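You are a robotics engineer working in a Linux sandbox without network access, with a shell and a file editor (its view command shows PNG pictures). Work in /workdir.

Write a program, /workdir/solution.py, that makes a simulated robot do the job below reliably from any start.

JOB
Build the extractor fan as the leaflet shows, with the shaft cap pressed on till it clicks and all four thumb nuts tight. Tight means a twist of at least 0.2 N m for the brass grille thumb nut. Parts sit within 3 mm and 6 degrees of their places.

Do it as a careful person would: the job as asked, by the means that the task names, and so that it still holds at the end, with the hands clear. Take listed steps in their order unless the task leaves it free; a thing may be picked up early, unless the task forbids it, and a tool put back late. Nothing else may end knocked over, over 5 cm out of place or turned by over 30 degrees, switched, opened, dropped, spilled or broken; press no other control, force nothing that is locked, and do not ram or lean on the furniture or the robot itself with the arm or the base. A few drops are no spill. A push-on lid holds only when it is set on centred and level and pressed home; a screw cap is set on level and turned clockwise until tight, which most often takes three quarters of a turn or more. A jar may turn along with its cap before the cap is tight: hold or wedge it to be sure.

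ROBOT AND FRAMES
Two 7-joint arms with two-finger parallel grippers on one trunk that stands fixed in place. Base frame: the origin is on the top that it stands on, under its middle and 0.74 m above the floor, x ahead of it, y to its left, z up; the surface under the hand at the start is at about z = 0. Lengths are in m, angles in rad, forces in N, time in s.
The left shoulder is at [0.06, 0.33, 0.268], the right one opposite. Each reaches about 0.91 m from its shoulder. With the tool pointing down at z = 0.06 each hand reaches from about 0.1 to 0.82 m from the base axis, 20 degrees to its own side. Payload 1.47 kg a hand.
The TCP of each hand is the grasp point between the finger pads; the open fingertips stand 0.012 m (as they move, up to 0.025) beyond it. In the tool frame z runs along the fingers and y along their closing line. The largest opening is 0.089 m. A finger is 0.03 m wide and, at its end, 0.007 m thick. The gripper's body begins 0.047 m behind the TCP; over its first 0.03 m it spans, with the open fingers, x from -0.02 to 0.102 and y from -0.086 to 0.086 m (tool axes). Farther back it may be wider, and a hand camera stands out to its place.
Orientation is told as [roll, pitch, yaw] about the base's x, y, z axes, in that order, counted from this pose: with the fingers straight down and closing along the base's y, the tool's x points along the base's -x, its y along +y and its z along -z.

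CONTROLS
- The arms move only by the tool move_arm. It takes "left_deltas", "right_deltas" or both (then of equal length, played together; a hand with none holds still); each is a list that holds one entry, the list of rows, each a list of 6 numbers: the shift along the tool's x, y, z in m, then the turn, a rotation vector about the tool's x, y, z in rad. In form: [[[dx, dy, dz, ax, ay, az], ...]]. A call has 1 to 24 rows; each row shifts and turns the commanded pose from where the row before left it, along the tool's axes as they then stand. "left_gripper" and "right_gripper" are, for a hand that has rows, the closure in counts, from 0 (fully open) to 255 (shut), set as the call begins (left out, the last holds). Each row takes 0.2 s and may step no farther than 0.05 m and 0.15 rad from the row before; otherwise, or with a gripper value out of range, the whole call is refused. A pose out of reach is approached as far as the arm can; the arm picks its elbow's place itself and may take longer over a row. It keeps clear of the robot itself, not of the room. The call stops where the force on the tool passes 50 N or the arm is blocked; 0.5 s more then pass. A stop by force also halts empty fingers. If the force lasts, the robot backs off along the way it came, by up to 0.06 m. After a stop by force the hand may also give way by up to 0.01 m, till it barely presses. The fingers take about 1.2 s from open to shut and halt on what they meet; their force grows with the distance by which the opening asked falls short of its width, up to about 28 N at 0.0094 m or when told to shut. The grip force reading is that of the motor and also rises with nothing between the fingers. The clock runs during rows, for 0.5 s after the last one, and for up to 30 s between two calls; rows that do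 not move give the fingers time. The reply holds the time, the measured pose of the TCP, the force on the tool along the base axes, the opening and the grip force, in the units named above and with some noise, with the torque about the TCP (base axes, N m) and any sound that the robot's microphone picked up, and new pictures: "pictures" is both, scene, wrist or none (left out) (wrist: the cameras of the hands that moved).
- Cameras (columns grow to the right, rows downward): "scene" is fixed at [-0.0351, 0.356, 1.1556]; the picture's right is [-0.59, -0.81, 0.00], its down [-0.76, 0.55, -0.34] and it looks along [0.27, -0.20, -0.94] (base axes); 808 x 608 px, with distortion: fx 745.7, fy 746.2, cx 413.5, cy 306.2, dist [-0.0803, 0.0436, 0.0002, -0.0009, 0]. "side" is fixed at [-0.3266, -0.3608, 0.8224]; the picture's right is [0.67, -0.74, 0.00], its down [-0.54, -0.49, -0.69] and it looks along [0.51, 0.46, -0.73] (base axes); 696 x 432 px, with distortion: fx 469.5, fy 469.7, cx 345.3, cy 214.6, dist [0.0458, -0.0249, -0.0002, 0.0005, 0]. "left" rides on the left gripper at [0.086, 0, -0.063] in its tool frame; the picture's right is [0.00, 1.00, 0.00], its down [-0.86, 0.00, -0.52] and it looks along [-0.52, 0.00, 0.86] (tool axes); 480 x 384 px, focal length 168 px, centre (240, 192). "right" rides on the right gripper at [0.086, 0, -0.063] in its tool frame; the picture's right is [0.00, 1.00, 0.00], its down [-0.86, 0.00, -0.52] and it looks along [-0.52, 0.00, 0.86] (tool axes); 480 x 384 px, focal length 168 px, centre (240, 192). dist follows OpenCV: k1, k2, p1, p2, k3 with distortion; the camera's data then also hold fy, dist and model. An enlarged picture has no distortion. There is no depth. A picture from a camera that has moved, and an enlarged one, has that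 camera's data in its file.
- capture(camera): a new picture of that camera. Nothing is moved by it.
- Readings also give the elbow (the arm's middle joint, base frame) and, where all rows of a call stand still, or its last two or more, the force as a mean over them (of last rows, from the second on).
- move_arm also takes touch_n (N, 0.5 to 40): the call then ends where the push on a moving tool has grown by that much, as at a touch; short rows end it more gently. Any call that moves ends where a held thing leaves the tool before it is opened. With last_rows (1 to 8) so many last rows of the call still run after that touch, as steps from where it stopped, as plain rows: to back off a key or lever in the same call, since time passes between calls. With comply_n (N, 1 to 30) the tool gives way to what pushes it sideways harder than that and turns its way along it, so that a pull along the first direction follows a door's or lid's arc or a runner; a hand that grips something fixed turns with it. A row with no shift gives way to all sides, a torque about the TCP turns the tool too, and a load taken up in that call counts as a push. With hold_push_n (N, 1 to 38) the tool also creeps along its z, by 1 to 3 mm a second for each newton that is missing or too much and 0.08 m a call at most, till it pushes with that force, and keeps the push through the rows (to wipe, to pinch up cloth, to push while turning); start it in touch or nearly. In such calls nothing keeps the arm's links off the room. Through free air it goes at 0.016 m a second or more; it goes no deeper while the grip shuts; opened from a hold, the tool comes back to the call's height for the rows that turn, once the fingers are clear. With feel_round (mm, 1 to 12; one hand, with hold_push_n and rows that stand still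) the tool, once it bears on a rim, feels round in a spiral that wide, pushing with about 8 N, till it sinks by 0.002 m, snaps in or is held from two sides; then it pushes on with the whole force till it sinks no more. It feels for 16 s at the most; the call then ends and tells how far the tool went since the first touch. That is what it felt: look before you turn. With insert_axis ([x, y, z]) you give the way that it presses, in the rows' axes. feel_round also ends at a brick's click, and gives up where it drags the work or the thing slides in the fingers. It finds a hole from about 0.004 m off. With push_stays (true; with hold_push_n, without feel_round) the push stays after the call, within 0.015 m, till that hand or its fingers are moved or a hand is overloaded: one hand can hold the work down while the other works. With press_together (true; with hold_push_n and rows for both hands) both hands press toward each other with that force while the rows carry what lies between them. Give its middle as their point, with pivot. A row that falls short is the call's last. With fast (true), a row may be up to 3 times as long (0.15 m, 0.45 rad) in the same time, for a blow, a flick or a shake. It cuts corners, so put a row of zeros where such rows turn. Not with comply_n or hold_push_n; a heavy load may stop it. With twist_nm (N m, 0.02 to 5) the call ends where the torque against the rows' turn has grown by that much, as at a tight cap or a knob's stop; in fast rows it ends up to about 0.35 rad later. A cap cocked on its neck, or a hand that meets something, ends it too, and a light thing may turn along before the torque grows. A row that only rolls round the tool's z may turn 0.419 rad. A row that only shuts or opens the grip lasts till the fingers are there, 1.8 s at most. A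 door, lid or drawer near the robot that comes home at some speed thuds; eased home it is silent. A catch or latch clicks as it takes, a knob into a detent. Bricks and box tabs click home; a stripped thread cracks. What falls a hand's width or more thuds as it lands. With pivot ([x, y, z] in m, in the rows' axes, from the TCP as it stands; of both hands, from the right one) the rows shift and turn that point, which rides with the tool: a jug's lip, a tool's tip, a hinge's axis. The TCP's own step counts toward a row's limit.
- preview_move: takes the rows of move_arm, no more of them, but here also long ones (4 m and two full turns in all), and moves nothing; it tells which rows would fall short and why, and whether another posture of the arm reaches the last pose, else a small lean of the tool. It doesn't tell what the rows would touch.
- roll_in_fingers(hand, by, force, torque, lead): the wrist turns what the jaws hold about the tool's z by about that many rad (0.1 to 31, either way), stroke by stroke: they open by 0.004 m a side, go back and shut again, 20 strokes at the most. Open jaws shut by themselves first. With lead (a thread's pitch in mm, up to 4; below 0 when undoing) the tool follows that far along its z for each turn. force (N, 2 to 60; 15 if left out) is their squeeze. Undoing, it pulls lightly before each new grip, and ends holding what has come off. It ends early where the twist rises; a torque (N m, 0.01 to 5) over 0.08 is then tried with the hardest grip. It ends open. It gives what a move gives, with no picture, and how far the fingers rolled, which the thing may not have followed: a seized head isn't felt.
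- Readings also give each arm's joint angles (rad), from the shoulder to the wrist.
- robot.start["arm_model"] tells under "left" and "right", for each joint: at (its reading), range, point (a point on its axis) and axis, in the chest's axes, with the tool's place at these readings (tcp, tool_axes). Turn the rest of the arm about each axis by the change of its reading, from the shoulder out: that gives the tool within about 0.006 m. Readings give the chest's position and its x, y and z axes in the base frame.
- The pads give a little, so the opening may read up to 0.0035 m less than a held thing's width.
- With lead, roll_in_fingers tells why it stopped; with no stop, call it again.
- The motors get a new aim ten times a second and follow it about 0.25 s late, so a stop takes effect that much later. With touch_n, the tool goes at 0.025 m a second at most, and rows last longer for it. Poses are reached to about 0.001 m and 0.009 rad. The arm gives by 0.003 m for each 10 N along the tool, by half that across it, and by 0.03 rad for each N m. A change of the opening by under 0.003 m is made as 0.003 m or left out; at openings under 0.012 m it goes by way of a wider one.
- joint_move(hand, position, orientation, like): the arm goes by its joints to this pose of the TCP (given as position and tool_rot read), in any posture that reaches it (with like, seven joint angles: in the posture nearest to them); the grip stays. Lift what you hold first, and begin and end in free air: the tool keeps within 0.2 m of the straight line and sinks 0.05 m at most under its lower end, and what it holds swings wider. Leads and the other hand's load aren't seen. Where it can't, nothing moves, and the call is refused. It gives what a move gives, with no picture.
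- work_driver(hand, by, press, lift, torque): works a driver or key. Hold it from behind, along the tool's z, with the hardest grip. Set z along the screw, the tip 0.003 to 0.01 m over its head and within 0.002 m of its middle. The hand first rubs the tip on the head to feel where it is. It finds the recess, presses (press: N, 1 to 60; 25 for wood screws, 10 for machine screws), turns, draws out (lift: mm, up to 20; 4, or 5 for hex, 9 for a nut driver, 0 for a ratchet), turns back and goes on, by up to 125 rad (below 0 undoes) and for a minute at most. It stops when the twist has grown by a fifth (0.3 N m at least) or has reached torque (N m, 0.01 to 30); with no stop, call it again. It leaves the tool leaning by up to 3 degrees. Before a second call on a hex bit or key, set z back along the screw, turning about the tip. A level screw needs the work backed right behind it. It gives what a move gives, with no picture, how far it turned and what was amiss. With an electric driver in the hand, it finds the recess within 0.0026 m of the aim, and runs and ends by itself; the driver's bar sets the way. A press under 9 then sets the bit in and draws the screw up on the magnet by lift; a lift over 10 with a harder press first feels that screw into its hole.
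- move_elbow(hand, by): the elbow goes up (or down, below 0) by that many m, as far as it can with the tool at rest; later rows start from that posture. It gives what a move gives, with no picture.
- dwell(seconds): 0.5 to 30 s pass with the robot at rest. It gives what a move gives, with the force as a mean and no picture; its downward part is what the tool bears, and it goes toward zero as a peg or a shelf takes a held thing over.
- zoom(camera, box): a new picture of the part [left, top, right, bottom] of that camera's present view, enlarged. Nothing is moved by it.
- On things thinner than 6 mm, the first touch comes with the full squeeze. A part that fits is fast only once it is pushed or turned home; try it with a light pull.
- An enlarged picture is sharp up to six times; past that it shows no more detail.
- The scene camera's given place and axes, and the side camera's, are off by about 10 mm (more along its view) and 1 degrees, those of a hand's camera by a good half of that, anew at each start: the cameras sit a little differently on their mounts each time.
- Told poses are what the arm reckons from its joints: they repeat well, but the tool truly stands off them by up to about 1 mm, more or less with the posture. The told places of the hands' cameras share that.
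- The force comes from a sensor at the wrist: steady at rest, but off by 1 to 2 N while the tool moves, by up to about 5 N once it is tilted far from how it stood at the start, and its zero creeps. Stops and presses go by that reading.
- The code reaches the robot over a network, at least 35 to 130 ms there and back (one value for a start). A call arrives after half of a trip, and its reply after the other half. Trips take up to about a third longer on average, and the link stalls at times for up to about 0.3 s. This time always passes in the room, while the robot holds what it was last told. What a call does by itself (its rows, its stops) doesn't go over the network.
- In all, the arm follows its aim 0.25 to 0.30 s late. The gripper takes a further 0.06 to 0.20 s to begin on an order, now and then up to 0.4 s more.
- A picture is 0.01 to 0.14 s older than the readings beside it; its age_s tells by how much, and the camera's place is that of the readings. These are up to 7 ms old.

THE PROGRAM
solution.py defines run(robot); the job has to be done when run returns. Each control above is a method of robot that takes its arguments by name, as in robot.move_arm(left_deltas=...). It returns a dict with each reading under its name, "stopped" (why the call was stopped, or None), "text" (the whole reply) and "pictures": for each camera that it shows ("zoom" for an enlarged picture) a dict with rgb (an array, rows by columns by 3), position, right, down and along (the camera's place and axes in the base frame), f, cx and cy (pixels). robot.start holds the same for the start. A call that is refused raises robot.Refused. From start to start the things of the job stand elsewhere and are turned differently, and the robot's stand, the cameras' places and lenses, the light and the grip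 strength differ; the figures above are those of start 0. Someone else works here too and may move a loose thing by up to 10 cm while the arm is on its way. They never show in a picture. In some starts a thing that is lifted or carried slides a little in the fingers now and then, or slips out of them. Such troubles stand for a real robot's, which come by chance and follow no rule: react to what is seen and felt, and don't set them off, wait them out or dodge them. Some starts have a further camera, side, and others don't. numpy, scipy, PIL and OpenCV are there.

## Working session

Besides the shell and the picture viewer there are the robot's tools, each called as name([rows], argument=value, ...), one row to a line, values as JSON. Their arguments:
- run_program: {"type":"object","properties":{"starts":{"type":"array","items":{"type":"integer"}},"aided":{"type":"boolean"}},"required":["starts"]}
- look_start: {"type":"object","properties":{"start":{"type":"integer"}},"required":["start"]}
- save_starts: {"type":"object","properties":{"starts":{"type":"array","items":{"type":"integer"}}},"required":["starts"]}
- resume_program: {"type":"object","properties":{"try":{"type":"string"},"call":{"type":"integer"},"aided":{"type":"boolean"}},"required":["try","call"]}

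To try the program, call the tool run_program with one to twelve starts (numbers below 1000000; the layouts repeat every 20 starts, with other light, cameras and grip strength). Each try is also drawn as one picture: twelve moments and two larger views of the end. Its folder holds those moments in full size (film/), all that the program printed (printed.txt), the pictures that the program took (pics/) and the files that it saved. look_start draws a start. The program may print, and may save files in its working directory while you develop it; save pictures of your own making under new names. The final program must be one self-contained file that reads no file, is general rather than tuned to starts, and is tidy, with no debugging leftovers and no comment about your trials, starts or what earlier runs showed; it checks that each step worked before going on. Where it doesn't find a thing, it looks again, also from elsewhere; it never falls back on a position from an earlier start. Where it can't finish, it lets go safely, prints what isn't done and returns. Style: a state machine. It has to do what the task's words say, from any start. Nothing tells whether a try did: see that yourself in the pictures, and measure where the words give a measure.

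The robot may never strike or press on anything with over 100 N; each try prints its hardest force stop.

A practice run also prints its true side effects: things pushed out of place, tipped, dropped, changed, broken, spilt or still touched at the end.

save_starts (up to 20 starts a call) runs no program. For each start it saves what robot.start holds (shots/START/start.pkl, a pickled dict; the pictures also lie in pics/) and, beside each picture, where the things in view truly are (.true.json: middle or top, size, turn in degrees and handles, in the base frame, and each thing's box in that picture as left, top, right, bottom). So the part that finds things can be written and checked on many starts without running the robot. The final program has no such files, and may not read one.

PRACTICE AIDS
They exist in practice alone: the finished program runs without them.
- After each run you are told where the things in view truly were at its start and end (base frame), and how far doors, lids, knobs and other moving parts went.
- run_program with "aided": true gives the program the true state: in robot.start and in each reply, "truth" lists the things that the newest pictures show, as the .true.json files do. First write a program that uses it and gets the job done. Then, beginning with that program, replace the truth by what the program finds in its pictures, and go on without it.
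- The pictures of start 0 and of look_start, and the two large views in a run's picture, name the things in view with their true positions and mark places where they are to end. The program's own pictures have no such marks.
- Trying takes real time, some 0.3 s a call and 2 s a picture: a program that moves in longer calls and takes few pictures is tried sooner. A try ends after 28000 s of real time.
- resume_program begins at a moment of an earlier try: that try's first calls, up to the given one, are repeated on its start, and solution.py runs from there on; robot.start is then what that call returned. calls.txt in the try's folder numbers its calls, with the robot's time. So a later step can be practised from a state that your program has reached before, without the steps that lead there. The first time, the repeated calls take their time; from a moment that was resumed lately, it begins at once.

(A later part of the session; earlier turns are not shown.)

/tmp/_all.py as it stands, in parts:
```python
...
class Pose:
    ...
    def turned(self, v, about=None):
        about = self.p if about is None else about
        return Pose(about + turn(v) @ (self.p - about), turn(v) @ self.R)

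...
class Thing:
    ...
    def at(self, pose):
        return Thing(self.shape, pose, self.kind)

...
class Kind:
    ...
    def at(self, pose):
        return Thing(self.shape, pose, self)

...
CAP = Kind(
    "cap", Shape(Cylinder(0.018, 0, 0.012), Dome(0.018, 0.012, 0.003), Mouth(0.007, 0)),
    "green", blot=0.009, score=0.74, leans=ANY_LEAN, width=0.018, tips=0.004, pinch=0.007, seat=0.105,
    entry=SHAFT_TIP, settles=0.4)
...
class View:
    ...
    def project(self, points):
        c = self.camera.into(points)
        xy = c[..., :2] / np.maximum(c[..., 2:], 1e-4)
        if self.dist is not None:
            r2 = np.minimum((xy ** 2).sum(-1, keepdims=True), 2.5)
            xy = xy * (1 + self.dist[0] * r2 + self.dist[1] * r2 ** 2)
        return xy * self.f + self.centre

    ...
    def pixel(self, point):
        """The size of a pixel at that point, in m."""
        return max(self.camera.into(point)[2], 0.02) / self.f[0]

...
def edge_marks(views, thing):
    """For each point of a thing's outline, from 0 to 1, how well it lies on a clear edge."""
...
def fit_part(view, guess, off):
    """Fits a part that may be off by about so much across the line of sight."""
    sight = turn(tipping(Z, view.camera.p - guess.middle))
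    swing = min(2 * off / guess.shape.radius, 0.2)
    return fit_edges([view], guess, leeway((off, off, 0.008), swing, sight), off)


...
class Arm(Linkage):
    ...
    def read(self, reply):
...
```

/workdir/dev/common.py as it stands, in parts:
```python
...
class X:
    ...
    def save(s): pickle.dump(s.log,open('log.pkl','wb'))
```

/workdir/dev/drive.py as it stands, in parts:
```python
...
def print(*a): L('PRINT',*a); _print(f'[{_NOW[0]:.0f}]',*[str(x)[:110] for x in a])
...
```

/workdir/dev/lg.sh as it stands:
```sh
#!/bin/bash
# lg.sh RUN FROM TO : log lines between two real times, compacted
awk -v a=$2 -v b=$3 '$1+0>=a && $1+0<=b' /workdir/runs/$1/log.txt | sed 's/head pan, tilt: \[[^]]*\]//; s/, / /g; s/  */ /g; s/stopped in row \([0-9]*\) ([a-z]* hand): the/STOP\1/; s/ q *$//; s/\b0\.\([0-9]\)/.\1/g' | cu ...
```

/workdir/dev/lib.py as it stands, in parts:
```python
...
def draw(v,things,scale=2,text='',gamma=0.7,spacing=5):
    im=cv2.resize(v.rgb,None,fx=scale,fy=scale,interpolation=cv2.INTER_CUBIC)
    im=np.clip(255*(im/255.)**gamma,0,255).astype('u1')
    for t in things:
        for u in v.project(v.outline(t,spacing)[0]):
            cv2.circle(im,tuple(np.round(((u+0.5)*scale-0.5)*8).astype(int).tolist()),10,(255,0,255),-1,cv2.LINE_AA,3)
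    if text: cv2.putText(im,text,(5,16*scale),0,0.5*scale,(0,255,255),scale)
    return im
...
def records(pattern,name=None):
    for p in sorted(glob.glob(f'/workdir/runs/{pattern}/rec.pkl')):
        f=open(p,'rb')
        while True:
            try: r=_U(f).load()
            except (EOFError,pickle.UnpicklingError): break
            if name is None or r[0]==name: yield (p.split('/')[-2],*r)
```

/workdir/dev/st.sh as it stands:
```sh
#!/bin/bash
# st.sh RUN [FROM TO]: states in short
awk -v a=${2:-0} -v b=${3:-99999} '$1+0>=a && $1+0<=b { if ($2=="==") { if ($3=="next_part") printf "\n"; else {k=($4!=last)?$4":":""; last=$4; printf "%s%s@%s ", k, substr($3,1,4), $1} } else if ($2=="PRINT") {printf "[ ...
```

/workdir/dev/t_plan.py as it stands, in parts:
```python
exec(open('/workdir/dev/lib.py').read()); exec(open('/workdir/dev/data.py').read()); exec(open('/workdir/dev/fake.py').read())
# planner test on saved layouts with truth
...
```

```bash
cd /workdir && dev/lg.sh 022_start84 1686 2130 200 | grep -v "recognise\|fit_held\|fit locate_fan\|fit fit_from\| touch " | sed 's/hardest press of base.*//' | awk '{c++; if (c<52 || /==|pick|in hand|push|PRINT|see_on|refit/) print}' | head -90
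```

```text
 1686 see_on_fan left (impeller[.3299 .0582 .0872] t0.00 y0.01) -> impeller[.3302 .0578 .0869] t0.01 y-.00
 1686 == next_part impeller t=641.2 call=464
 1686 == find cap t=641.2 call=464
 1691 #465 644.8 jo r [.4502 -.0914 .2597] [.0 .0 -2.096] F [.0 -.1 -.8] T -.01 w .0279 q [.5 -.1 .1 2.0 .0 1.2 -.5] 
 1693 #467 647.3 jo r [.45 -.1889 .259] [.0 .0 -2.096] F [.1 .0 -.8] T -.02 w .0279 q [.4 -.2 -.0 2.2 -.0 1.2 -.7] 
 1705 #471 655.5 mo r [.4499 -.1903 .259] [.0 .0 -2.096] F [-.2 .0 -.9] T -.01 w .0 q 
 1707 #472 657.5 jo r [.284 -.3767 .1413] [.002 .0 -2.353] F [.1 .2 -.8] T -.01 w .0 q [-.2 -.8 -.0 3.0 -.0 1.0 -1.0] 
 1707 == drag cap t=657.5 call=472
 1708 refit right cap[ .2834 -.3689 .0085] t1.59 y0.10 -> None
 1708 == find cap t=657.5 call=473
 1710 #474 660.0 jo r [.2741 -.3645 .2594] [.002 .002 -2.095] F [.0 .2 -1.1] T -.02 w .0 q [-.2 -1.0 .0 2.7 .0 1.4 -1.2] 
 1716 #477 663.5 jo r [.3999 -.2396 .2593] [-.002 .0 -2.093] F [.0 .0 -1.0] T -.02 w .0 q [.3 -.4 .0 2.4 .0 1.2 -.8] 
 1725 #481 667.0 jo r [.4498 -.2647 .2587] [.003 .0 -2.62] F [-.3 .0 -1.0] T -.02 w .0 q [.1 -.3 .0 2.2 .0 1.2 -.4] 
 1732 #485 670.3 jo r [.274 -.3646 .2588] [.003 .002 -2.618] F [.2 -.3 -.9] T -.03 w .0 q [-.1 -1.0 -.0 2.7 -.0 1.4 -.7] 
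 1750 #488 678.0 jo r [.285 -.3738 .1416] [.0 -.003 3.142] F [.0 -.1 -1.1] T -.02 w .0 q [-.2 -.8 -.0 3.0 -.0 1.0 -.2] 
 1750 == drag cap t=678.0 call=488
 1751 refit right cap[ .2856 -.3813 .009 ] t1.58 y0.09 -> cap[ .2859 -.3813 .0097] t1.57 y0.08
 1753 #490 681.7 mo r [.2854 -.3738 .0682] [.0 -.002 -3.14] F [.2 .0 -.8] T -.02 w .0 q 
 1755 #491 683.3 mo r [.2854 -.3738 .0461] [.0 -.002 -3.14] F [.1 -.2 -1.0] T -.02 w .0 q 
 1756 #492 684.5 mo r [.286 -.3738 .0423] [-.002 .005 3.14] F [.1 -.4 -.1] T .0 w .0 q 
 1760 #493 688.0 mo r [.3205 -.3378 .0317] [-.002 .005 3.14] F [.1 .0 -.8] T -.01 w .0 q 
 1761 #494 689.2 mo r [.3196 -.3378 .1326] [-.002 .008 3.14] F [.1 .0 -1.4] T -.02 w .0 q 
 1765 == find cap t=689.2 call=497
 1767 #498 692.3 mo r [.3196 -.338 .1321] [-.002 .005 3.14] F [.2 -.1 -1.1] T -.02 w .0301 q 
 1769 #499 694.4 jo r [.2877 -.3585 .1281] [.002 .004 -2.094] F [.1 -.2 -.8] T -.01 w .0301 q [-.1 -.8 -.0 3.0 -.0 .9 -1.2] 
 1769 pick right cap[ .2876 -.3587 -0. ] t0.00 y0.00 pitch .0 pinch [ 0. 0. 22.] True
 1769 == approach cap t=694.4 call=499
 1770 refit right cap[ .2876 -.3587 -0. ] t0.00 y0.00 -> cap[ .289 -.36 0. ] t0.00 y0.00
 1771 pick right cap[ .289 -.36 0. ] t0.00 y0.00 pitch .0 pinch [ 0. 0. 22.] True
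 1771 == grip cap t=694.4 call=501
 1772 #502 696.0 mo r [.2892 -.3603 .1295] [-.002 -.005 -2.096] F [-.3 -.1 -.7] T -.02 w .0301 q 
 1774 #503 699.6 mo r [.2885 -.3598 .055] [.0 .003 -2.096] F [.1 -.3 -.8] T -.01 w .0301 q 
 1775 fit grip cap[ .289 -.3599 .0015] t0.01 y-.00 s0.88 moved [-.2 .1 1.5] err[-.2 -1.9 1. ] tilt 1/180
 1776 #505 701.5 mo r [.2883 -.3599 .03] [.011 .006 -2.096] F [-.2 -.1 -1.0] T -.01 w .0301 q 
 1777 #506 702.7 mo r [.2883 -.3601 .0299] [.01 .005 -2.091] F [.0 -.4 -.9] T -.02 w .018 q 
 1779 #507 704.4 mo r [.2886 -.3605 .2097] [.009 .005 -2.092] F [-.3 -.2 -1.2] T -.01 w .018 q 
 1779 in hand True [ .5 .1 -.5] [ .2 1. -.1] err[-.8 -2.1 1.2] tilt 1/180
 1779 == fit cap t=704.4 call=508
 1783 #509 707.8 jo l [.4588 .474 .4768] [.067 -.059 -.456] F [-.3 .4 -.4] T .01 w .04 q [-.3 -.1 -.0 1.5 -.0 1.7 2.3] 
 1786 #510 710.1 jo r [.3056 .0145 .2084] [.001 -.021 -2.086] F [-.5 -.1 -.9] T -.01 w .018 q [.9 -.1 .0 2.2 .0 1.1 -.1] 
 1786 in hand True [0. 0. .2] [ 0. .2 -0. ] err[-1.2 -1.5 1.7] tilt 0/178
 1788 #513 711.5 mo r [.3297 .058 .2097] [.005 -.017 -2.087] F [-.1 -.3 -.9] T -.02 w .018 q 
 1789 #514 712.6 mo r [.3307 .0576 .1634] [.004 -.021 -2.088] F [-.3 .0 -1.0] T -.01 w .018 q 
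 1790 in hand True [-0. -.3 .5] [ 0. -.1 -0. ] err[-1.3 -1.3 1.2] tilt 0/178
 1792 #516 714.2 mo r [.3305 .0578 .1561] [.004 -.021 -2.088] F [-.1 -.2 -.8] T -.01 w .018 q 
 1793 #517 715.0 mo r [.3306 .0576 .1518] [.003 -.023 -2.087] F [-.2 -.1 -.9] T -.01 w .018 q 
 1794 #518 715.9 mo r [.3303 .0589 .1499] [.004 -.021 -2.086] F [-.4 -.1 -.5] T -.02 w .018 q 
 1799 #519 717.0 mo r [.3305 .059 .1499] [.005 -.021 -2.088] F [.1 -.2 -.1] T -.01 w .018 q 
 1805 #520 718.2 mo r [.3303 .0591 .1499] [.004 -.021 -2.088] F [-.3 -.2 -.5] T -.01 w .018 q 
 1810 #521 719.4 mo r [.3308 .0598 .1499] [.005 -.017 -2.087] F [-1.0 -1.1 4.4] T -.02 w .018 q 
 1816 #522 720.6 mo r [.3309 .06 .1498] [.005 -.012 -2.088] F [-.9 -.8 8.4] T -.02 w .018 q 
 1847 push right .1419 17 -> .1498
 1849 in hand True [-.1 -0. -.4] [-.1 -.4 0. ] err[-1. -1.5 2.2] tilt 1/178
 1853 in hand True [ .1 .1 -.2] [ .1 -.1 -0. ] err[-1.4 -1.3 2. ] tilt 0/178
 1921 push right .1418 17 -> .1497
 2051 in hand True [-0. 0. -.3] [ .1 -.2 -0. ] err[-1.1 -1.4 2. ] tilt 0/178
 2061 == check cap t=766.1 call=550
 2061 fit see_on_fan cap[.3314 .0581 .1118] t0.00 y0.00 s0.28 moved [ 1. .1 -2. ] err[-36.6 92.1 101.3] tilt 0/90
 2061 fit see_on_fan cap[.3431 .0497 .1142] t0.01 y0.00 s0.35 moved [-1.8 1.1 .7] err[-24.8 83.7 103.7] tilt 1/90
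 2061 see_on_fan right (cap[.3304 .058 .1139] t0.00 y0.00 cap[.3449 .0486 .1135] t0.01 y0.00) -> None
 2069 fit see_on_fan cap[.3305 .0586 .1118] t0.01 y0.00 s0.32 moved [ .1 .6 -2.1] err[-37.4 92.6 101.3] tilt 1/90
 2069 fit see_on_fan cap[.3436 .0491 .1116] t0.01 y0.00 s0.33 moved [-1.3 .4 -1.9] err[-24.4 82.9 101.1] tilt 1/90
 2069 see_on_fan left (cap[.3304 .058 .1139] t0.00 y0.00 cap[.3449 .0486 .1135] t0.01 y0.00) -> None
 2071 fit see_on_fan cap[.3309 .0565 .1126] t0.00 y0.00 s0.32 moved [ .5 -1.5 -1.2] err[-37. 90.5 102.1] tilt 0/90
 2071 fit see_on_fan cap[.3453 .0495 .1151] t0.01 y0.00 s0.30 moved [.4 .9 1.6] err[-22.7 83.5 104.6] tilt 0/90
 2071 see_on_fan left (cap[.3304 .058 .1139] t0.00 y0.00 cap[.3449 .0486 .1135] t0.01 y0.00) -> None
 2071 PRINT CHECK: the cap is not in its place
 2071 == recover cap t=779.4 call=556
 2072 == find cap t=780.8 call=557
 2089 == drag cap t=794.1 call=562
 2089 refit left cap[ .3763 -.0329 .0174] t1.58 y-1.38 -> cap[ .375 -.0343 .0207] t1.57 y-1.34
 2116 == find cap t=805.4 call=571
 2123 pick left cap[ .3882 -.0462 .009 ] t0.00 y-.00 pitch .15 pinch [ 0. 0. 22.] True
 2123 == approach cap t=811.2 call=573
 2128 refit left cap[ .3882 -.0462 .009 ] t0.00 y-.00 -> cap[ .3887 -.0461 .009 ] t0.00 y-.00
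 2129 pick left cap[ .3887 -.0461 .009 ] t0.00 y-.00 pitch .15 pinch [ 0. -0. 22.] True
 2129 == grip cap t=811.2 call=579
```

```bash
cd /workdir && for r in 020_start44 021_start64 021_start66 022_start86; do echo $r; dev/st.sh $r 0 99999 3000 | grep -A1 "^cap:"| head -1; grep "pick .* cap" runs/$r/log.txt | sed 's/  */ /g' | cut -c1-130; done; cat src/35_find.py
```

```text
020_start44
021_start64
cap:find@1023 appr@1041 grip@1048 set_@1059 find@1080 appr@1091 appr@1103 grip@1108 set_@1121 find@1138 appr@1142 grip@1145 fit@1155 chec@1213 pres@1214 chec@1271 
 1091 pick right cap[ 0.2843 -0.3694 0.0085] t1.60 y0.08 pitch 1.5 pinch [-11. 0. 22.] False
 1103 pick right cap[ 0.289 -0.3809 0.0085] t1.57 y0.09 pitch 1.5 pinch [-11. -0. 22.] False
 1108 pick right cap[ 0.2886 -0.3823 0.0085] t1.59 y0.09 pitch 1.5 pinch [-11. -0. 22.] False
 1142 pick right cap[ 0.2975 -0.3097 0.0119] t0.30 y0.87 pitch 0.3 pinch [ 0. 0. 22.] True
 1145 pick right cap[ 0.2994 -0.3115 0.009 ] t0.00 y0.00 pitch 0.0 pinch [ 0. 0. 22.] True
021_start66
cap:find@1131 appr@1155 appr@1174 grip@1185 [GRIP: the right hand was stopped: stopped in row 1] reco@1201 find@1209 appr@1228 grip@1234 set_@1248 find@1263 appr@1265 appr@1268 grip@1270 fit@1280 chec@1301 pres@1303 chec@1360 
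 1155 pick right cap[ 0.2711 -0.3164 0.0082] t1.58 y-0.00 pitch 1.2 pinch [-0. -0. 24.] False
 1174 pick right cap[ 0.2667 -0.3281 0.0093] t1.57 y0.00 pitch 0.6 pinch [-11. -0. 22.] False
 1185 pick right cap[ 0.2659 -0.3297 0.0084] t1.60 y-0.00 pitch 0.6 pinch [-11. 0. 22.] False
 1228 pick left cap[ 0.2659 -0.3297 0.0084] t1.60 y-0.00 pitch 1.5 pinch [-11. -0. 22.] False
 1234 pick left cap[ 0.2665 -0.3291 0.0084] t1.60 y0.01 pitch 1.5 pinch [-11. -0. 22.] False
 1265 pick left cap[0.4444 0.4224 0.0117] t0.30 y0.01 pitch 0.0 pinch [-0. 0. 22.] True
 1268 pick left cap[0.4437 0.4201 0.009 ] t0.00 y0.00 pitch 0.0 pinch [ 0. 0. 22.] True
 1270 pick left cap[0.4437 0.42 0.009 ] t0.00 y0.00 pitch 0.0 pinch [ 0. 0. 22.] True
022_start86
cap:find@2070 appr@2076 grip@2080 fit@2091 chec@2298 [CHECK: the cap is not in its place] reco@2307 find@2307 appr@2420 appr@2546 grip@2633 set_@2667 find@2681 appr@2712 appr@2722 appr@2735 grip@2742 set_@2754 find@2763 appr@2776 grip@2783 set_@2794 find@2805 appr@2807 appr@2810 appr@2813 grip@2817 fit@2828 chec@2895 pres@2896 chec@2936 
 2076 pick left cap[ 0.2782 -0.3086 0. ] t0.00 y0.00 pitch 0.0 pinch [ 0. 0. 22.] True
 2080 pick left cap[ 0.2756 -0.3082 0. ] t0.00 y0.00 pitch 0.0 pinch [ 0. 0. 22.] True
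 2420 pick left cap[ 0.3946 -0.0465 0.0233] t3.13 y0.00 pitch 2.99 pinch [-6. 0. 22.] False
 2546 pick left cap[ 0.3944 -0.045 0.0249] t3.13 y-0.00 pitch 2.99 pinch [-11. -0. 22.] False
 2633 pick left cap[ 0.3946 -0.0449 0.0248] t3.13 y-0.00 pitch 2.99 pinch [-11. -0. 22.] False
 2712 pick left cap[0.4398 0.4286 0.0219] t1.72 y0.40 pitch 1.8 pinch [ 0. -0. 22.] False
 2722 pick left cap[0.4379 0.4289 0.0175] t1.59 y0.50 pitch 1.5 pinch [-6. 0. 22.] False
 2735 pick left cap[0.4379 0.4289 0.0178] t1.61 y0.47 pitch 1.65 pinch [-0. 0. 22.] False
 2742 pick left cap[0.4384 0.4277 0.0176] t1.58 y0.51 pitch 1.65 pinch [ 0. 0. 22.] False
 2776 pick left cap[0.4394 0.429 0.0187] t1.58 y0.52 pitch 1.5 pinch [-6. -0. 22.] False
 2783 pick left cap[0.4387 0.4302 0.0178] t1.62 y0.48 pitch 1.5 pinch [-6. -0. 22.] False
 2807 pick left cap[0.4418 0.4236 0.0145] t0.30 y1.18 pitch 0.0 pinch [ 0. 0. 22.] True
 2810 pick left cap[0.442 0.4244 0.009 ] t0.00 y1.20 pitch 0.0 pinch [ 0. 0. 22.] True
 2813 pick left cap[0.442 0.4241 0.009 ] t0.00 y1.20 pitch 0.0 pinch [ 0. 0. 22.] True
 2817 pick left cap[0.4419 0.4241 0.009 ] t0.00 y1.20 pitch 0.0 pinch [ 0. 0. 22.] True
# ---------------------------------------------------------------- finding parts in pictures

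COLOUR_SHARE = 0.45


class Patch:
    """A square of a picture, redrawn to scale on the level of its centre."""

    def __init__(self, view, centre, cell, half_width):
        self.eye, self.centre, self.cell = view.camera.p, centre, cell
        self.half = int(half_width / cell)
        steps = np.arange(-self.half, self.half + 1) * cell
        self.points = centre + np.stack(np.meshgrid(steps, steps, [0], indexing="ij"), -1)[:, :, 0]
        self.seen = view.shows(self.points.reshape(-1, 3)).reshape(self.points.shape[:2])
        blur, uv = 0.4 * cell / view.pixel(centre), view.project(self.points)
        self.log = np.log(sample(cv2.GaussianBlur(view.tone, (0, 0), blur), uv) + 4)
        self.glare = sample(view.rgb, uv)[..., :2].min(2) > 235

    @classmethod
    def of_part(cls, view, middle, kind):
        radius = kind.shape.radius
        return cls(view, middle, min(radius / 16, 0.004), radius + min(2 * radius, 0.08))

    def cells(self, points):
        rays = points - self.eye
        on_level = self.eye + rays * (self.centre[2] - self.eye[2]) / np.minimum(rays[:, 2:], -1e-3)
        return np.clip((on_level - self.centre)[:, :2] / self.cell + self.half, 0, 2 * self.half)

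    def behind(self, thing, grow=0.0):
        """The cells that lie within a thing's silhouette."""
        far = 3 * self.points.reshape(-1, 3) - 2 * self.eye
        return thing.hides(self.eye, far, grow).reshape(self.seen.shape)

    def ridges(self, image, width):
        """By how much the spots and streaks narrower than width stand out of an image."""
        disc = cv2.getStructuringElement(cv2.MORPH_ELLIPSE, (int(width / self.cell) | 1,) * 2)
        return cv2.morphologyEx(image, cv2.MORPH_TOPHAT, disc)

    def colour(self, name):
        """The cells that have a part's colour; the mat counts as grey."""
        red, blue = self.log[..., 0] - self.log[..., 1], self.log[..., 2] - self.log[..., 1]
        light, warm = self.log.mean(2), red - blue
        if name == "red":
            found = red + 0.6 * blue > 0.25
        elif name == "yellow":
            found = (blue < -0.3) & (red > -0.1) & (red + 0.6 * blue < 0.25) | self.glare
        elif name == "green":
            found = (red < -0.25) & (blue < -0.15)
        elif name == "black":
            dim = np.minimum(light, np.percentile(light[self.seen], 35) if self.seen.any() else 0)
            found = (self.ridges(-dim, 0.028) > 0.22) & (np.abs(red) < 0.2) & (blue > -0.1)
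        elif name == "blue":
            found = blue + 0.1 * np.minimum(self.ridges(-light, 0.075), 0.8) > 0.12
        elif name == "cream":
            found = ((self.ridges(warm, 0.024) + 0.5 * self.ridges(light, 0.024) > 0.15)
                     & (warm > 0.08) & (blue > -0.3) & (red < 0.3))
        else:
            found = (self.ridges(light, 0.05) > 0.15) & (np.abs(warm) < 0.17)
        return found & self.seen

    def grain(self):
        """The edges as complex numbers: twice the direction across them, and their clearness."""
        dx, dy = np.gradient(cv2.GaussianBlur(self.log, (0, 0), 0.9), axis=(0, 1))
        return ((dx + 1j * dy) ** 2).sum(2) / ((dx ** 2 + dy ** 2).sum(2) + 0.003) * self.seen

    def colour_share(self, thing):
        """How much more of a part's colour lies on its main body than round it."""
        def share(cells):
            return (colour & cells).sum() / max((self.seen & cells).sum(), 1)

        colour, blot, pose = self.colour(thing.kind.colour), thing.kind.blot, thing.pose
        outside = [self.behind(thing, 0.5 * blot)]
        if thing.kind is SLEEVE and pose.tilt > 0.8:
            outside += [self.behind(thing.at(pose.shifted(d * pose.axis))) for d in (-0.02, 0.02)]
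        body = self.behind(Thing(Shape(thing.shape.solids[0]), pose), -0.001)
        return share(body) - max(map(share, outside & ~self.behind(thing, 0.15 * blot)))

    def seeds(self, kind, free):
        """The points among the free cells where a part's colour gathers, the likeliest first."""
        colour = (self.colour(kind.colour) & free).astype(np.float32)
        share = cv2.GaussianBlur(colour, (0, 0), 0.7 * kind.blot / self.cell)
        around_it = cv2.dilate(share, np.ones((int(3 * kind.blot / self.cell) | 1,) * 2))
        peaks = (share >= around_it) & (share > 0.3)
        seeds = []
        for point in self.points[peaks][np.argsort(-share[peaks])]:
            if all(norm(point - seed) > 2 * kind.blot for seed in seeds):
                seeds.append(point)
        return seeds


def likely_poses(view, kind, seed):
    """Slides a part's outline about a seed, in every attitude; gives the best matches first.

    The seed's height is that of the surface on which the part is taken to lie.
    """
    uv = view.project(seed)
    patch = Patch.of_part(view, view.on_level(uv, seed[2] + kind.shape.centre[2]), kind)
    slide = 18
    grain, colour = (sliding_window_view(np.pad(image, slide), (2 * slide + 1,) * 2)
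                     for image in (patch.grain(), patch.colour(kind.colour)))
    body = kind.shape.solids[0].points
    body = 0.7 * body + 0.3 * body.mean(0)
    spacing = 2 * patch.cell / view.pixel(patch.centre)
    matches = []
    for attitude in kind.attitudes:
        thing = kind.at(Pose(R=attitude))
        middle = view.on_level(uv, seed[2] + thing.middle[2] - thing.foot)
        thing = kind.at(Pose(middle - thing.middle, attitude))
        points, tangents = view.outline(thing, spacing, whole=True)
        at, inside = patch.cells(points), patch.cells(thing.pose.out(body))
        along = unit(patch.cells(points + 1e-4 * tangents) - at) @ (1, -1j)
        match = (np.tensordot(-along ** 2, grain[tuple(at.round().astype(int).T)], 1).real / len(at)
                 + 0.5 * colour[tuple(inside.round().astype(int).T)].mean(0))
        shift = np.array(np.unravel_index(match.argmax(), match.shape)) - slide
        matches.append((match.max(), thing.at(thing.pose.shifted(np.r_[shift * patch.cell, 0]))))
    return [thing for _, thing in sorted(matches, key=lambda match: -match[0])]


def fit_part(view, guess, off):
    """Fits a part that may be off by about so much across the line of sight."""
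    sight = turn(tipping(Z, view.camera.p - guess.middle))
    swing = min(2 * off / guess.shape.radius, 0.2)
    return fit_edges([view], guess, leeway((off, off, 0.008), swing, sight), off)


def is_there(view, fit):
    thing = fit.thing
    return (fit.score > thing.kind.score and view.share_shown(thing) > 0.6 and
            Patch.of_part(view, thing.middle, thing.kind).colour_share(thing) > COLOUR_SHARE)


def recognise(view, kind, seed):
    """The fit of the part of that kind which lies at a seed, or None."""
    seed = view.on_level(view.project(likely_poses(view, kind, seed)[0].middle), seed[2])
    guesses = likely_poses(view, kind, seed)
    standing = [guess for guess in guesses[4:] if guess.pose.tilt < 0.01][:1]
    fits = []
    for batch in (guesses[:4] + standing, guesses[4:28 if kind.shape.radius < 0.02 else 8]):
        fits += [fit_part(view, guess, min(kind.shape.radius / 7, 0.008)) for guess in batch]
        best = max(fits, key=lambda fit: (edge_marks([view], fit.thing) - 0.55).sum())
        if best.score < 0.5 or best.score > 0.88 and best.thing.pose.tilt < 0.1:
            break
    return best if is_there(view, best) else None


def set_straight(view, fit, floor, fan, levels):
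    """A part stood upright on one of the levels if the picture allows, and not sunk in the floor."""
    thing = fit.thing
    if thing.kind.either_end and thing.pose.tilt > np.pi / 2:
        thing = thing.at(thing.pose.turned(np.pi * thing.pose.R[:, 0], thing.middle))
    for level in sorted(levels, key=lambda z: abs(z - thing.foot)):
        if thing.pose.tilt > 0.35 or abs(level - thing.foot) > 0.012:
            break
        middle = view.on_level(view.project(thing.middle), level + thing.shape.centre[2])
        stood = thing.at(upright(middle - thing.shape.centre, thing.pose.yaw))
        stood, score, _ = fit_edges([view], stood, leeway((0.002, 0.002, 0), (0, 0, 0.05)), 0.002)
        if score > fit.score - 0.08 and abs(least_gap([stood], floor + fan)) < 0.0015:
            return stood
    sight = view.camera.p - thing.middle
    sunk = -0.0007 - least_gap([thing], floor)
    return thing.at(thing.pose.shifted(sight / sight[2] * max(sunk, 0)))


def squashed(held, tool, opening):
    """A soft part as it looks between the fingers."""
    body, *rest = held.shape.solids
    shape = Shape(Squashed(body, min(1, (opening + 0.0014) / held.kind.width)), *rest)
    x, y, _ = tool.R[:, 1] @ held.pose.R
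    return Thing(shape, held.pose @ upright((0, 0, 0), np.arctan2(-x, y)), held.kind)


def fit_held(view, held, tool, opening):
    """A part between the fingers, where it may have slid, as the view shows it; or None."""
    kind = held.kind
    if kind.gives:
        held = squashed(held, tool, opening)
    free = leeway((0.0008, 0.0003, 0.0001 if kind.gives else 0.0008), (0.01, 0.03, 0.04), tool.R)
    best = fit_edges([view], held, free, 0.002)
    if best.score < kind.score - (0.1 if kind.gives else 0):
        pinch = held.pose.out(Z * kind.pinch)
        free = leeway((0.003, 0.0005, 0.003), (0.02, 0.15, 0.1), tool.R)
        for x, z, swing in itertools.product((-1, 0, 1), repeat=3):
            slid = held.pose.turned(0.3 * swing * tool.R[:, 1], pinch)
            fit = fit_edges([view], held.at(slid.shifted(0.005 * tool.R @ (x, 0, z))), free, 0.003)
            if fit.score - 0.03 > best.score:
                best = fit
    return kind.at(best.thing.pose) if best.score > kind.score - 0.15 else None
```

```bash
cd /workdir && cat src/30_vision.py | sed -n 60,193p; cat src/47_scout.py; sed -n 1,200p dev/lib.py
```

```text
        keep = ~thing.shape.hides(eye, edges[:, :3] + 0.0006 * towards, -0.0001)
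        keep &= np.abs((towards * edges[:, 3:]).sum(1)) < 0.97
        points, tangents = thing.pose.out(edges[keep, :3]), edges[keep, 3:] @ thing.pose.R.T
        seen = slice(None) if whole else self.shows(points)
        return points[seen], tangents[seen]

    def find_edges(self, points, tangents, reach):
        """Looks across the outline for the likeliest edge within reach of each point.

        Gives the direction of each search, how far along it the edge lies, and its clearness.
        """
        uv = self.project(points)
        along = unit(self.project(points + 1e-4 * tangents) - uv)
        across = along[:, ::-1] * (1, -1)
        slant = np.stack([((self.project(points + 1e-4 * d) - uv) * across).sum(1) / 1e-4
                          for d in (X, Y, Z)], 1)
        reach = max(reach / self.pixel(points.mean(0)), 2.0)
        step = max(0.5, reach / 14)
        offsets = np.arange(-reach - 2 * step, reach + 2.5 * step, step)
        at = uv[:, None] + across[:, None] * offsets[:, None]
        tone = sum(sample(self.tone, at + k * along[:, None]) for k in (-1.5, 0, 1.5)) / 3
        level = tone.mean((1, 2))[:, None] + 20
        slope = norm(np.gradient(tone, axis=1), axis=2) / level / min(step, 1.5)
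        a, b, c = slope[:, :-2], slope[:, 1:-1], slope[:, 2:]
        clearness = np.where((b >= a) & (b > c), b ** 2 / (b ** 2 + 0.04 ** 2), 0)
        i, k = np.arange(len(uv)), (clearness * np.exp(-(offsets[1:-1] / reach) ** 2)).argmax(1)
        fine = 0.5 * (a - c)[i, k] / np.minimum((a - 2 * b + c)[i, k], -1e-9)
        found = offsets[k + 1] + step * np.clip(fine, -1, 1)
        return unit(slant), found / norm(slant, axis=1), clearness[i, k]


def sample(image, uv):
    uv = np.clip(uv, -10, 4000).astype(np.float32)
    return cv2.remap(image, uv[..., 0], uv[..., 1], cv2.INTER_LINEAR,
                     borderMode=cv2.BORDER_REPLICATE)


# ---------------------------------------------------------------- fitting shapes to pictures

Fit = namedtuple("Fit", "thing score spread")
FRAME_SCORE = 0.73


def leeway(shift, swing, axes=np.eye(3)):
    """How far a pose may be off along and about these axes: its columns are such errors."""
    return np.kron(np.eye(2), axes) * np.r_[np.broadcast_to(shift, 3), np.broadcast_to(swing, 3)]


def fit_edges(views, guess, free, reach):
    """Moves a thing, within its leeway, till its outline lies on the edges in the views."""
    x, thing, pivot = np.zeros(6), guess, guess.middle
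    for reach in np.r_[np.geomspace(reach, 0.0006, 6), 0.0005]:
        rows, offsets, weights, scales = [], [], [], []
        for view in views:
            points, tangents = view.outline(thing)
            if len(points) < 4:
                continue
            across, offset, clearness = view.find_edges(points, tangents, reach)
            pixel = view.pixel(pivot)
            rows.append(np.hstack([across, np.cross(points - thing.middle, across)]) @ free)
            offsets.append(offset)
            noise = np.hypot(0.5 * pixel, 0.0001 + reach / 8)
            weights.append(clearness * min(1, 60 / len(points)) / noise ** 2)
            scales.append(np.full(len(points), max(reach / 3, 0.7 * pixel)))
        if not rows:
            return Fit(guess, 0.0, free @ free.T)
        J, offset, weight, scale = map(np.concatenate, (rows, offsets, weights, scales))
        step = np.zeros(6)
        for strictness in (0.3, 1, 1, 1):
            w = weight / (1 + ((offset - J @ step) / scale) ** 2) ** strictness
            spread = np.linalg.inv(J.T @ (J * w[:, None]) + np.eye(6))
            step = spread @ (J.T @ (w * offset) - x)
        x += step
        twist = free @ x
        thing = guess.at(guess.pose.turned(twist[3:], pivot).shifted(twist[:3]))
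    return Fit(thing, edge_marks(views, thing).mean(), free @ spread @ free.T)


def edge_marks(views, thing):
    """For each point of a thing's outline, from 0 to 1, how well it lies on a clear edge."""
    marks = [np.zeros(1)]
    for view in views:
        points, tangents = view.outline(thing)
        if len(points) >= 4:
            near = np.hypot(0.00035, 0.9 * view.pixel(thing.middle))
            _, offset, clearness = view.find_edges(points, tangents, 1.5 * near)
            marks.append(np.sqrt(clearness) * np.exp(-0.5 * (offset / near) ** 2))
    return np.concatenate(marks)


def find_frame(view):
    """Searches a whole picture for the frame's plate and bore, and fits the best guesses."""
    cell, level = 0.003, MAT_TOP + PLATE_TOP
    grid = np.stack(np.meshgrid(np.arange(0, 0.75, cell), np.arange(-0.6, 0.6, cell), [level],
                                indexing="ij"), -1)[:, :, 0]
    seen = view.shows(grid.reshape(-1, 3)).reshape(grid.shape[:2])
    grey = cv2.GaussianBlur(np.log(sample(view.tone, view.project(grid)).sum(2) + 30), (0, 0), 1.3)
    dx, dy = np.gradient(grey)
    lie = (dx + 1j * dy) ** 2 / (dx ** 2 + dy ** 2 + 0.04 ** 2) * seen
    guesses = []
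    for yaw in np.radians(np.arange(-40, 50, 10)):
        edges = np.vstack([e for solid in FRAME.solids[:2] for e in solid.edges(None, cell)])
        edges = edges[edges[:, 2] > PLATE_TOP - 0.001].reshape(-1, 3) @ turn(Z * yaw).T
        stencil = np.zeros((75, 75), complex)
        stencil[tuple(np.round(edges[::2, :2].T / cell).astype(int) + 37)] = \
            -(edges[1::2, 0] + 1j * edges[1::2, 1]) ** 2
        match = sum(cv2.filter2D(part(lie), -1, part(stencil)) for part in (np.real, np.imag))
        for peak in np.argwhere(match == cv2.dilate(match, np.ones((21, 21)))):
            guesses.append((match[tuple(peak)], grid[tuple(peak)] - Z * PLATE_TOP, yaw))
    guesses.sort(key=lambda guess: -guess[0])
    fits = [fit_edges([view], Thing(FRAME, upright(p, yaw)), leeway(0.015, (0.02, 0.02, 0.1)), 0.007)
            for _, p, yaw in guesses[:6]]
    return max(fits, key=lambda fit: fit.score * min(1, view.share_shown(fit.thing) / 0.7))


def calibrate(sightings, mount):
    """The camera's true mount and the frame's pose, from (view, fit of the frame) pairs."""
    slack = leeway(0.0004, 0.0015) ** 2
    first = sightings[0][1].thing.pose

    def unpack(x):
        return mount @ Pose(x[:3], turn(x[3:6])), upright((x[6], x[7], MAT_TOP), x[8])

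    def misses(x):
        mounted, frame = unpack(x)
        found = [x[:6] / 0.02]
        for view, fit in sightings:
            seen = fit.thing.at(view.camera @ (view.told @ mounted).inv() @ frame)
            miss = np.r_[seen.middle - fit.thing.middle, turn_of(seen.pose.R @ fit.thing.pose.R.T)]
            found.append(np.linalg.solve(np.linalg.cholesky(fit.spread + slack), miss))
        return np.concatenate(found)

    result = least_squares(misses, np.r_[np.zeros(6), first.p[:2], first.yaw], loss="soft_l1")
    return (*unpack(result.x), float(np.sqrt(np.mean(result.fun ** 2))))
# ---------------------------------------------------------------- keeping track of the parts

FAN_LEVELS = MAT_TOP + vec(0.013, PLATE_TOP, 0.065, 0.1, 0.129)


class Scout(Cell):
    """A cell that finds the loose parts with its hand cameras."""

    def close_up(self, arm, thing):
        """An enlarged view of a loose part, or of where one may be."""
        view = self.view(arm, thing.middle, 1.3 * thing.shape.radius + 0.012)
        return view.without(lambda cover: cover.kind is thing.kind and overlap(cover, thing))

    def enter(self, view, fit):
        bench = self.bench
        thing = set_straight(view, fit, bench.floor, bench.fan(), (0, MAT_TOP, *FAN_LEVELS))
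        bench.note(thing)
        return thing

    def refit(self, arm, thing):
        """Looks closely at a known part; gives it as it lies now, or None if it is not there."""
        view = self.close_up(arm, thing)
        self.bench.forget(thing)
        fit = fit_part(view, thing, 0.002)
        plain = fit.score > 0.86 and view.share_shown(fit.thing) > 0.35
        if not plain and (fit.score < 0.8 or not is_there(view, fit)):
            seed = view.on_level(view.project(thing.middle), thing.foot)
            fit = recognise(view, thing.kind, seed)
        return self.enter(view, fit) if fit else None

    def examine(self, arm, kind, seed, levels):
        """Looks closely at a patch of a part's colour, which may lie on any of the levels."""
        eye = (arm.tool @ CAMERA).p
        spots = [eye + (seed - eye) * (eye[2] - level) / (eye[2] - seed[2]) for level in levels]
        view = self.close_up(arm, kind.at(Pose(spots[0] - flat(kind.shape.centre))))
        fits = [fit for spot in spots for fit in [recognise(view, kind, spot)] if fit]
        fits = [fit for fit in fits if self.bench.can_hold(fit.thing)]
        return self.enter(view, max(fits, key=lambda fit: fit.score)) if fits else None

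    def scan(self, arm, astray=None):
        """Updates the loose parts in a hand camera's view; astray may also lie on the fan."""
        bench, view = self.bench, self.view(arm)
        eye = view.camera.p
        sight = min(1.25 * eye[2], 0.36)
        for thing in bench.loose:
            alone = view.without(lambda cover: cover is thing)
            if (norm(flat(thing.middle - eye)) < sight and alone.share_shown(thing) > 0.8 and
                    Patch.of_part(alone, thing.middle, thing.kind).colour_share(thing) < 0.1):
                self.refit(arm, thing)
        view.covers, fan = self.covers(looking=arm), bench.fan()
        bare = view.without(lambda cover: is_frame(cover) or cover.kind and cover not in bench.loose)
        floor = Patch(bare, flat(eye) + Z * MAT_TOP / 2, 0.002, sight)
        behind = [floor.behind(thing, 0.003) for thing in fan]
        on_fan = np.any(behind, axis=0) | floor.behind(Thing(FRAME, bench.frame))
        free = cv2.erode(floor.seen.astype(np.uint8), np.ones((3, 3))) > 0
        free &= bench.on_top(floor.points) & (norm(floor.points - floor.centre, axis=2) < sight)
        for kind in sorted(LEAFLET_ORDER, key=lambda kind: -kind.blot):
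            areas = [(free & ~on_fan, [MAT_TOP / 2])] if bench.unfitted(kind) else []
            if kind is astray:
                alike = [cells for thing, cells in zip(fan, behind)
                         if thing.kind and thing.kind.colour == kind.colour]
                areas.append((floor.seen & on_fan & ~np.any(alike, axis=0), FAN_LEVELS))
            for area, levels in areas:
                for seed in floor.seeds(kind, area)[:8]:
                    if not any(thing.hides(eye, seed[None], 0.003)[0] for thing in bench.loose):
                        self.examine(arm, kind, seed, levels)
        return lambda points: view.shows(points) & (norm(flat(points - eye), axis=1) < 0.85 * sight)

    def search(self, done, near, astray=None, looks=24):
        """Looks over the bench, from a point outwards, till done() holds; tells if it does."""
        grid = np.stack(np.meshgrid(np.arange(-0.33, 0.3, 0.025), np.arange(-0.6, 0.61, 0.025),
                                    [MAT_TOP]), -1).reshape(-1, 3)
        spots = self.bench.origin.out(grid)
        spots = spots[np.all([thing.shape.distance(thing.pose.into(spots)) > 0.015
                              for thing in self.bench.fixtures + [arm.stand for arm in self.arms]], 0)]
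        hope = np.exp(-norm(flat(spots - near), axis=1) / 0.25)
        apart, used = cdist(spots, spots), []
        for _ in range(looks):
            if done():
                break
            best = np.argmax(np.exp(-(apart / 0.12) ** 2) @ hope * hope)
            arm = self.visit(spots[best], 0.25, used)
            if arm:
                used.append(arm.tool)
                shows = self.scan(arm, astray)
                hope[np.all([shows(spots + 0.015 * d) for d in (X, Y, -X, -Y)], 0)] *= 0.03
            hope[apart[best] < 0.04] *= 0.3
        return done()

    def survey(self, arm):
        return self.view(arm, self.bench.frame.p + Z * 0.08, 0.13)

    def locate_fan(self, views):
        """Updates where the frame stands, as it has some play, and where the shaft is."""
        def fit_from(pose, kind, reach, free):
            thing = kind.at(pose.shifted(Z * kind.seat)) if kind else Thing(FRAME, pose)
            plain = [view.without(lambda cover: cover.kind is kind if kind else is_frame(cover))
                     for view in views]
            return fit_edges(plain, thing, free, reach)

        def level(pose):
            return upright(flat(pose.p) + Z * MAT_TOP, pose.yaw)

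        bench = self.bench
        guide = None if bench.unfitted(GRILLE) else GRILLE      # it hides most of the frame
        play = leeway((0.0015, 0.0015, 0.0007), (0, 0, 0.015))
        fit = max((fit_from(level(pose), guide, reach, play)
                   for pose, reach in ((bench.frame, 0.002), (bench.origin, 0.0035))),
                  key=lambda fit: fit.score)
        if fit.score > 0.5 and guide:
            bench.frame = fit.thing.pose.shifted(-Z * GRILLE.seat)
            fit = fit_from(bench.frame, None, 0.0008, leeway((0.0004, 0.0004, 0), (0, 0, 0.003)))
        if fit.score > 0.5:
            bench.frame = fit.thing.pose
        if bench.fitted and bench.fitted[-1].kind in (MOTOR, IMPELLER):
            host = bench.fan()[-1]
            fit = fit_edges([view.without(lambda cover: cover.kind is host.kind) for view in views],
                            host, leeway((0.001, 0.001, 0), (0, 0, 0.03)), 0.002)
            if fit.score > 0.5:
                bench.fitted[-1] = host.at(bench.frame.inv() @ fit.thing.pose)

    def see_on_fan(self, arm, guesses):
        """Looks for a part at about one of some poses on the fan; gives it as it is, or None."""
        kind, point = guesses[0].kind, (guesses[0].middle + guesses[-1].middle) / 2
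        for stale in self.bench.lying(kind):
            if norm(flat(stale.middle - point)) < 0.01:
                self.bench.forget(stale)
        view = self.view(arm, point, 1.3 * kind.shape.radius + 0.012 + norm(point - guesses[0].middle))
        plain = view.without(lambda cover: is_frame(cover) and kind.count == 1)
        fit = max((fit_edges([plain], guess, leeway((0.001, 0.001, 0.002), (0.02, 0.02, 0.06)), 0.003)
                   for guess in guesses), key=lambda fit: fit.score)
        if fit.score < kind.score - 0.12:
            return None
        views = [self.survey(arm), view]
        for view in views:
            view.covers.append(fit.thing)
        self.locate_fan(views)
        return fit.thing
import glob,sys,os,pickle,json,time
_src=''.join(open(f).read()+'\n\n' for f in sorted(glob.glob('/workdir/src/*.py')))
open('/tmp/_all.py','w').write(_src)
exec(compile(_src,'/tmp/_all.py','exec'))
from PIL import Image
sys.path.insert(0,'/workdir/dev')
from mont import mont
np.set_printoptions(precision=4,suppress=True,linewidth=200)
def draw(v,things,scale=2,text='',gamma=0.7,spacing=5):
    im=cv2.resize(v.rgb,None,fx=scale,fy=scale,interpolation=cv2.INTER_CUBIC)
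    im=np.clip(255*(im/255.)**gamma,0,255).astype('u1')
    for t in things:
        for u in v.project(v.outline(t,spacing)[0]):
            cv2.circle(im,tuple(np.round(((u+0.5)*scale-0.5)*8).astype(int).tolist()),10,(255,0,255),-1,cv2.LINE_AA,3)
    if text: cv2.putText(im,text,(5,16*scale),0,0.5*scale,(0,255,255),scale)
    return im
def dimfit(make,x0,steps,reaches=(12,8,6,4,3,2,2,1.5,1.5),free=None,verbose=True):
    """make(x)-> list of (view,thing). reach in px."""
    from scipy.spatial import cKDTree
    x=np.array(x0,float); free=list(range(len(x))) if free is None else free
    for reach in reaches:
        obs=[]
        for v,t in make(x):
            P,T=v.outline(t)
            if len(P)<4: obs.append(None); continue
            px=v.pixel(t.middle); n,off,w=v.find_edges(P,T,reach*px)
            obs.append((P,n,off/px,w,t.pose.into(P),T@t.pose.R,px,v.camera))
        def res(x):
            out=[]
            for (v,t),o in zip(make(x),obs):
                if o is None: continue
                al=t.shape.edges(t.pose.into(v.camera.p),o[6])
                _,i=cKDTree(np.hstack([al[:,:3],al[:,3:]*0.02])).query(np.hstack([o[4],o[5]*0.02]))
                a=al[i]; P=a[:,:3]+a[:,3:]*((o[4]-a[:,:3])*a[:,3:]).sum(1,keepdims=True)
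                P=o[7].out(v.camera.into(t.pose.out(P)))
                out.append(((P-o[0])*o[1]).sum(1)/o[6])
            return np.concatenate(out)
        E=np.eye(len(x))
        J=np.stack([(res(x+E[k]*steps[k])-res(x-E[k]*steps[k]))/(2*steps[k]) for k in free],1)
        off=np.concatenate([o[2] for o in obs if o]); w=np.concatenate([o[3] for o in obs if o]); d=np.zeros(len(free))
        for it in range(6):
            r=off-J@d; W=w/(1+(r/(reach/3))**2)**(1 if it else 0.3)
            A=J.T@(J*W[:,None])+np.diag(1/(np.array(steps)[free]*20)**2); d=np.linalg.solve(A,J.T@(W*off))
        x[free]+=d
    if verbose: print('rms',np.sqrt((W*r*r).sum()/W.sum()).round(2),'inl',(w*(abs(r)<1)).mean().round(2),len(r))
    return x
def start(s): return pickle.load(open(f'/workdir/shots/{s}/start.pkl','rb'))
def truth(s): return json.load(open(f'/workdir/shots/{s}/pics/000_scene.true.json'))['things']
def frame_xy(s):
    T=[]
    for c in ('scene','side','left','right'):
        f=f'/workdir/shots/{s}/pics/000_{c}.true.json'
        if os.path.exists(f): T+=json.load(open(f))['things']
    sl=np.unique(np.array([t['centre'] for t in T if 'sleeve' in t['name']]),axis=0)
    return np.r_[(sl.min(0)+sl.max(0))[:2]/2+[0.055,0],0]
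class _U(pickle.Unpickler):
    def persistent_load(s,p):
        G=globals()
        if p[0]=='g': return G[p[1]]
        if p[0]=='s': return G[p[1]].shape
        if p[0]=='n': return G[p[1]](*p[2])
        if p[0]=='v':
            v=View.__new__(View); v.__dict__.update(p[2]); v.rgb=cv2.imdecode(p[1],1); v.tone=cv2.GaussianBlur((v.rgb*v.gains).astype('f4'),(0,0),0.8); return v
        o=G[p[1]].__new__(G[p[1]]); o.__dict__.update(p[2]); return o
def records(pattern,name=None):
    for p in sorted(glob.glob(f'/workdir/runs/{pattern}/rec.pkl')):
        f=open(p,'rb')
        while True:
            try: r=_U(f).load()
            except (EOFError,pickle.UnpicklingError): break
            if name is None or r[0]==name: yield (p.split('/')[-2],*r)
```

```bash
cd /workdir && export OMP_NUM_THREADS=1 && cat dev/mont.py && cat > /tmp/c1.py <<'E'
exec(open('/workdir/dev/lib.py').read())
R=[]
for pat in('022_start84','022_start86'):
    for r in records(pat,'grip'):
        views,guess,free,reach=r[2]
        if guess.kind is CAP: R.append((pat[-2:]+'g',views[0],r[3].thing))
    for r in records(pat,'recognise'):
        v,k,seed=r[2]
        if k is CAP and r[3]: R.append((pat[-2:]+'r',v,r[3].thing))
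ims=[]
for n,v,t in R:
    flip=t.at(t.pose.turned(np.pi*t.pose.R[:,0],t.middle))
    f2=fit_part(v,flip,0.002); f1=fit_part(v,t,0.002)
    m=lambda f:(edge_marks([v],f.thing)-0.55).sum()
    print(n,t.pose.p.round(3),'tilt %.1f'%t.pose.tilt,'px %.2f'%(v.pixel(t.middle)*1000),'%.2f %.0f | %.2f %.0f tilt %.1f'%(f1.score,m(f1),f2.score,m(f2),f2.thing.pose.tilt))
    u=v.project(t.middle); h=int(0.018/v.pixel(t.middle)); im=draw(v,[],1)
    im=cv2.getRectSubPix(im,(2*h,2*h),tuple(map(float,u))); im=cv2.resize(im,(150,150),interpolation=cv2.INTER_CUBIC)
    cv2.putText(im,f'{len(ims)} {n} {t.pose.tilt:.1f}',(2,12),0,0.45,(255,255,0),1); ims.append(im)
while len(ims)%8: ims.append(ims[0]*0)
Image.fromarray(np.vstack([np.hstack(ims[i:i+8]) for i in range(0,len(ims),8)])).save('v/a.png')
E
python3 /tmp/c1.py
```

```text
import sys,glob
from PIL import Image, ImageDraw
def mont(files,cols=4,w=480,out='/workdir/v/a.png'):
    ims=[Image.open(f).convert('RGB') if isinstance(f,str) else Image.fromarray(f) for f in files]
    h=int(w*ims[0].height/ims[0].width); rows=(len(ims)+cols-1)//cols
    M=Image.new('RGB',(cols*w,rows*h))
    for i,im in enumerate(ims):
        im=im.resize((w,h),Image.BICUBIC)
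        if isinstance(files[i],str): ImageDraw.Draw(im).text((3,3),files[i].split('/')[-1][:-4],fill=(255,0,255))
        M.paste(im,((i%cols)*w,(i//cols)*h))
    M.save(out)
if __name__=='__main__':
    run=glob.glob(f'/workdir/runs/{int(sys.argv[1]):03d}_*')[0]
    fs=sorted(f for f in glob.glob(run+'/pics/*.png') if not f.split('/')[-1].startswith('000'))
    fs=eval('fs[%s]'%sys.argv[2]) if ':' in sys.argv[2] else [fs[int(i)] for i in sys.argv[2].split(',')]
    mont(fs,int(sys.argv[3]) if len(sys.argv)>3 else 4,int(sys.argv[4]) if len(sys.argv)>4 else 480)
84g [ 0.289 -0.36   0.001] tilt 0.0 px 0.14 0.91 73 | 0.87 72 tilt 3.1
84g [ 0.388 -0.046  0.009] tilt 0.0 px 0.14 0.89 64 | 0.83 61 tilt 3.1
84r [ 0.286 -0.376  0.018] tilt 1.5 px 0.25 0.79 23 | 0.59 5 tilt 1.6
84r [ 0.283 -0.369  0.008] tilt 1.6 px 0.43 0.76 15 | 0.53 -1 tilt 1.5
84r [ 0.286 -0.381  0.009] tilt 1.6 px 0.31 0.79 15 | 0.57 2 tilt 1.5
84r [ 0.289 -0.359  0.002] tilt 0.0 px 0.22 0.93 53 | 0.90 52 tilt 3.1
84r [ 0.376 -0.033  0.016] tilt 1.6 px 0.27 0.83 33 | 0.63 8 tilt 1.9
84r [ 0.388 -0.046  0.009] tilt 0.0 px 0.22 0.91 48 | 0.82 39 tilt 3.1
86g [ 0.276 -0.308  0.002] tilt 0.0 px 0.15 0.93 76 | 0.89 74 tilt 3.1
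86g [ 0.395 -0.045  0.024] tilt 3.1 px 0.16 0.90 72 | 0.77 42 tilt 0.2
86g [0.439 0.427 0.018] tilt 1.6 px 0.15 0.90 74 | 0.74 38 tilt 1.3
86g [0.439 0.43  0.018] tilt 1.6 px 0.15 0.87 60 | 0.84 62 tilt 1.6
86g [0.442 0.424 0.009] tilt 0.0 px 0.15 0.92 73 | 0.87 67 tilt 3.1
86r [ 0.266 -0.32   0.006] tilt 1.6 px 0.35 0.83 26 | 0.56 1 tilt 1.5
86r [ 0.267 -0.33   0.01 ] tilt 1.6 px 0.22 0.89 43 | 0.65 8 tilt 1.6
86r [ 0.277 -0.308  0.003] tilt 0.0 px 0.20 0.95 66 | 0.94 60 tilt 3.1
86r [ 0.277 -0.308  0.003] tilt 0.0 px 0.21 0.95 59 | 0.92 56 tilt 3.1
86r [ 0.396 -0.047  0.022] tilt 3.1 px 0.35 0.91 33 | 0.63 7 tilt 0.1
```

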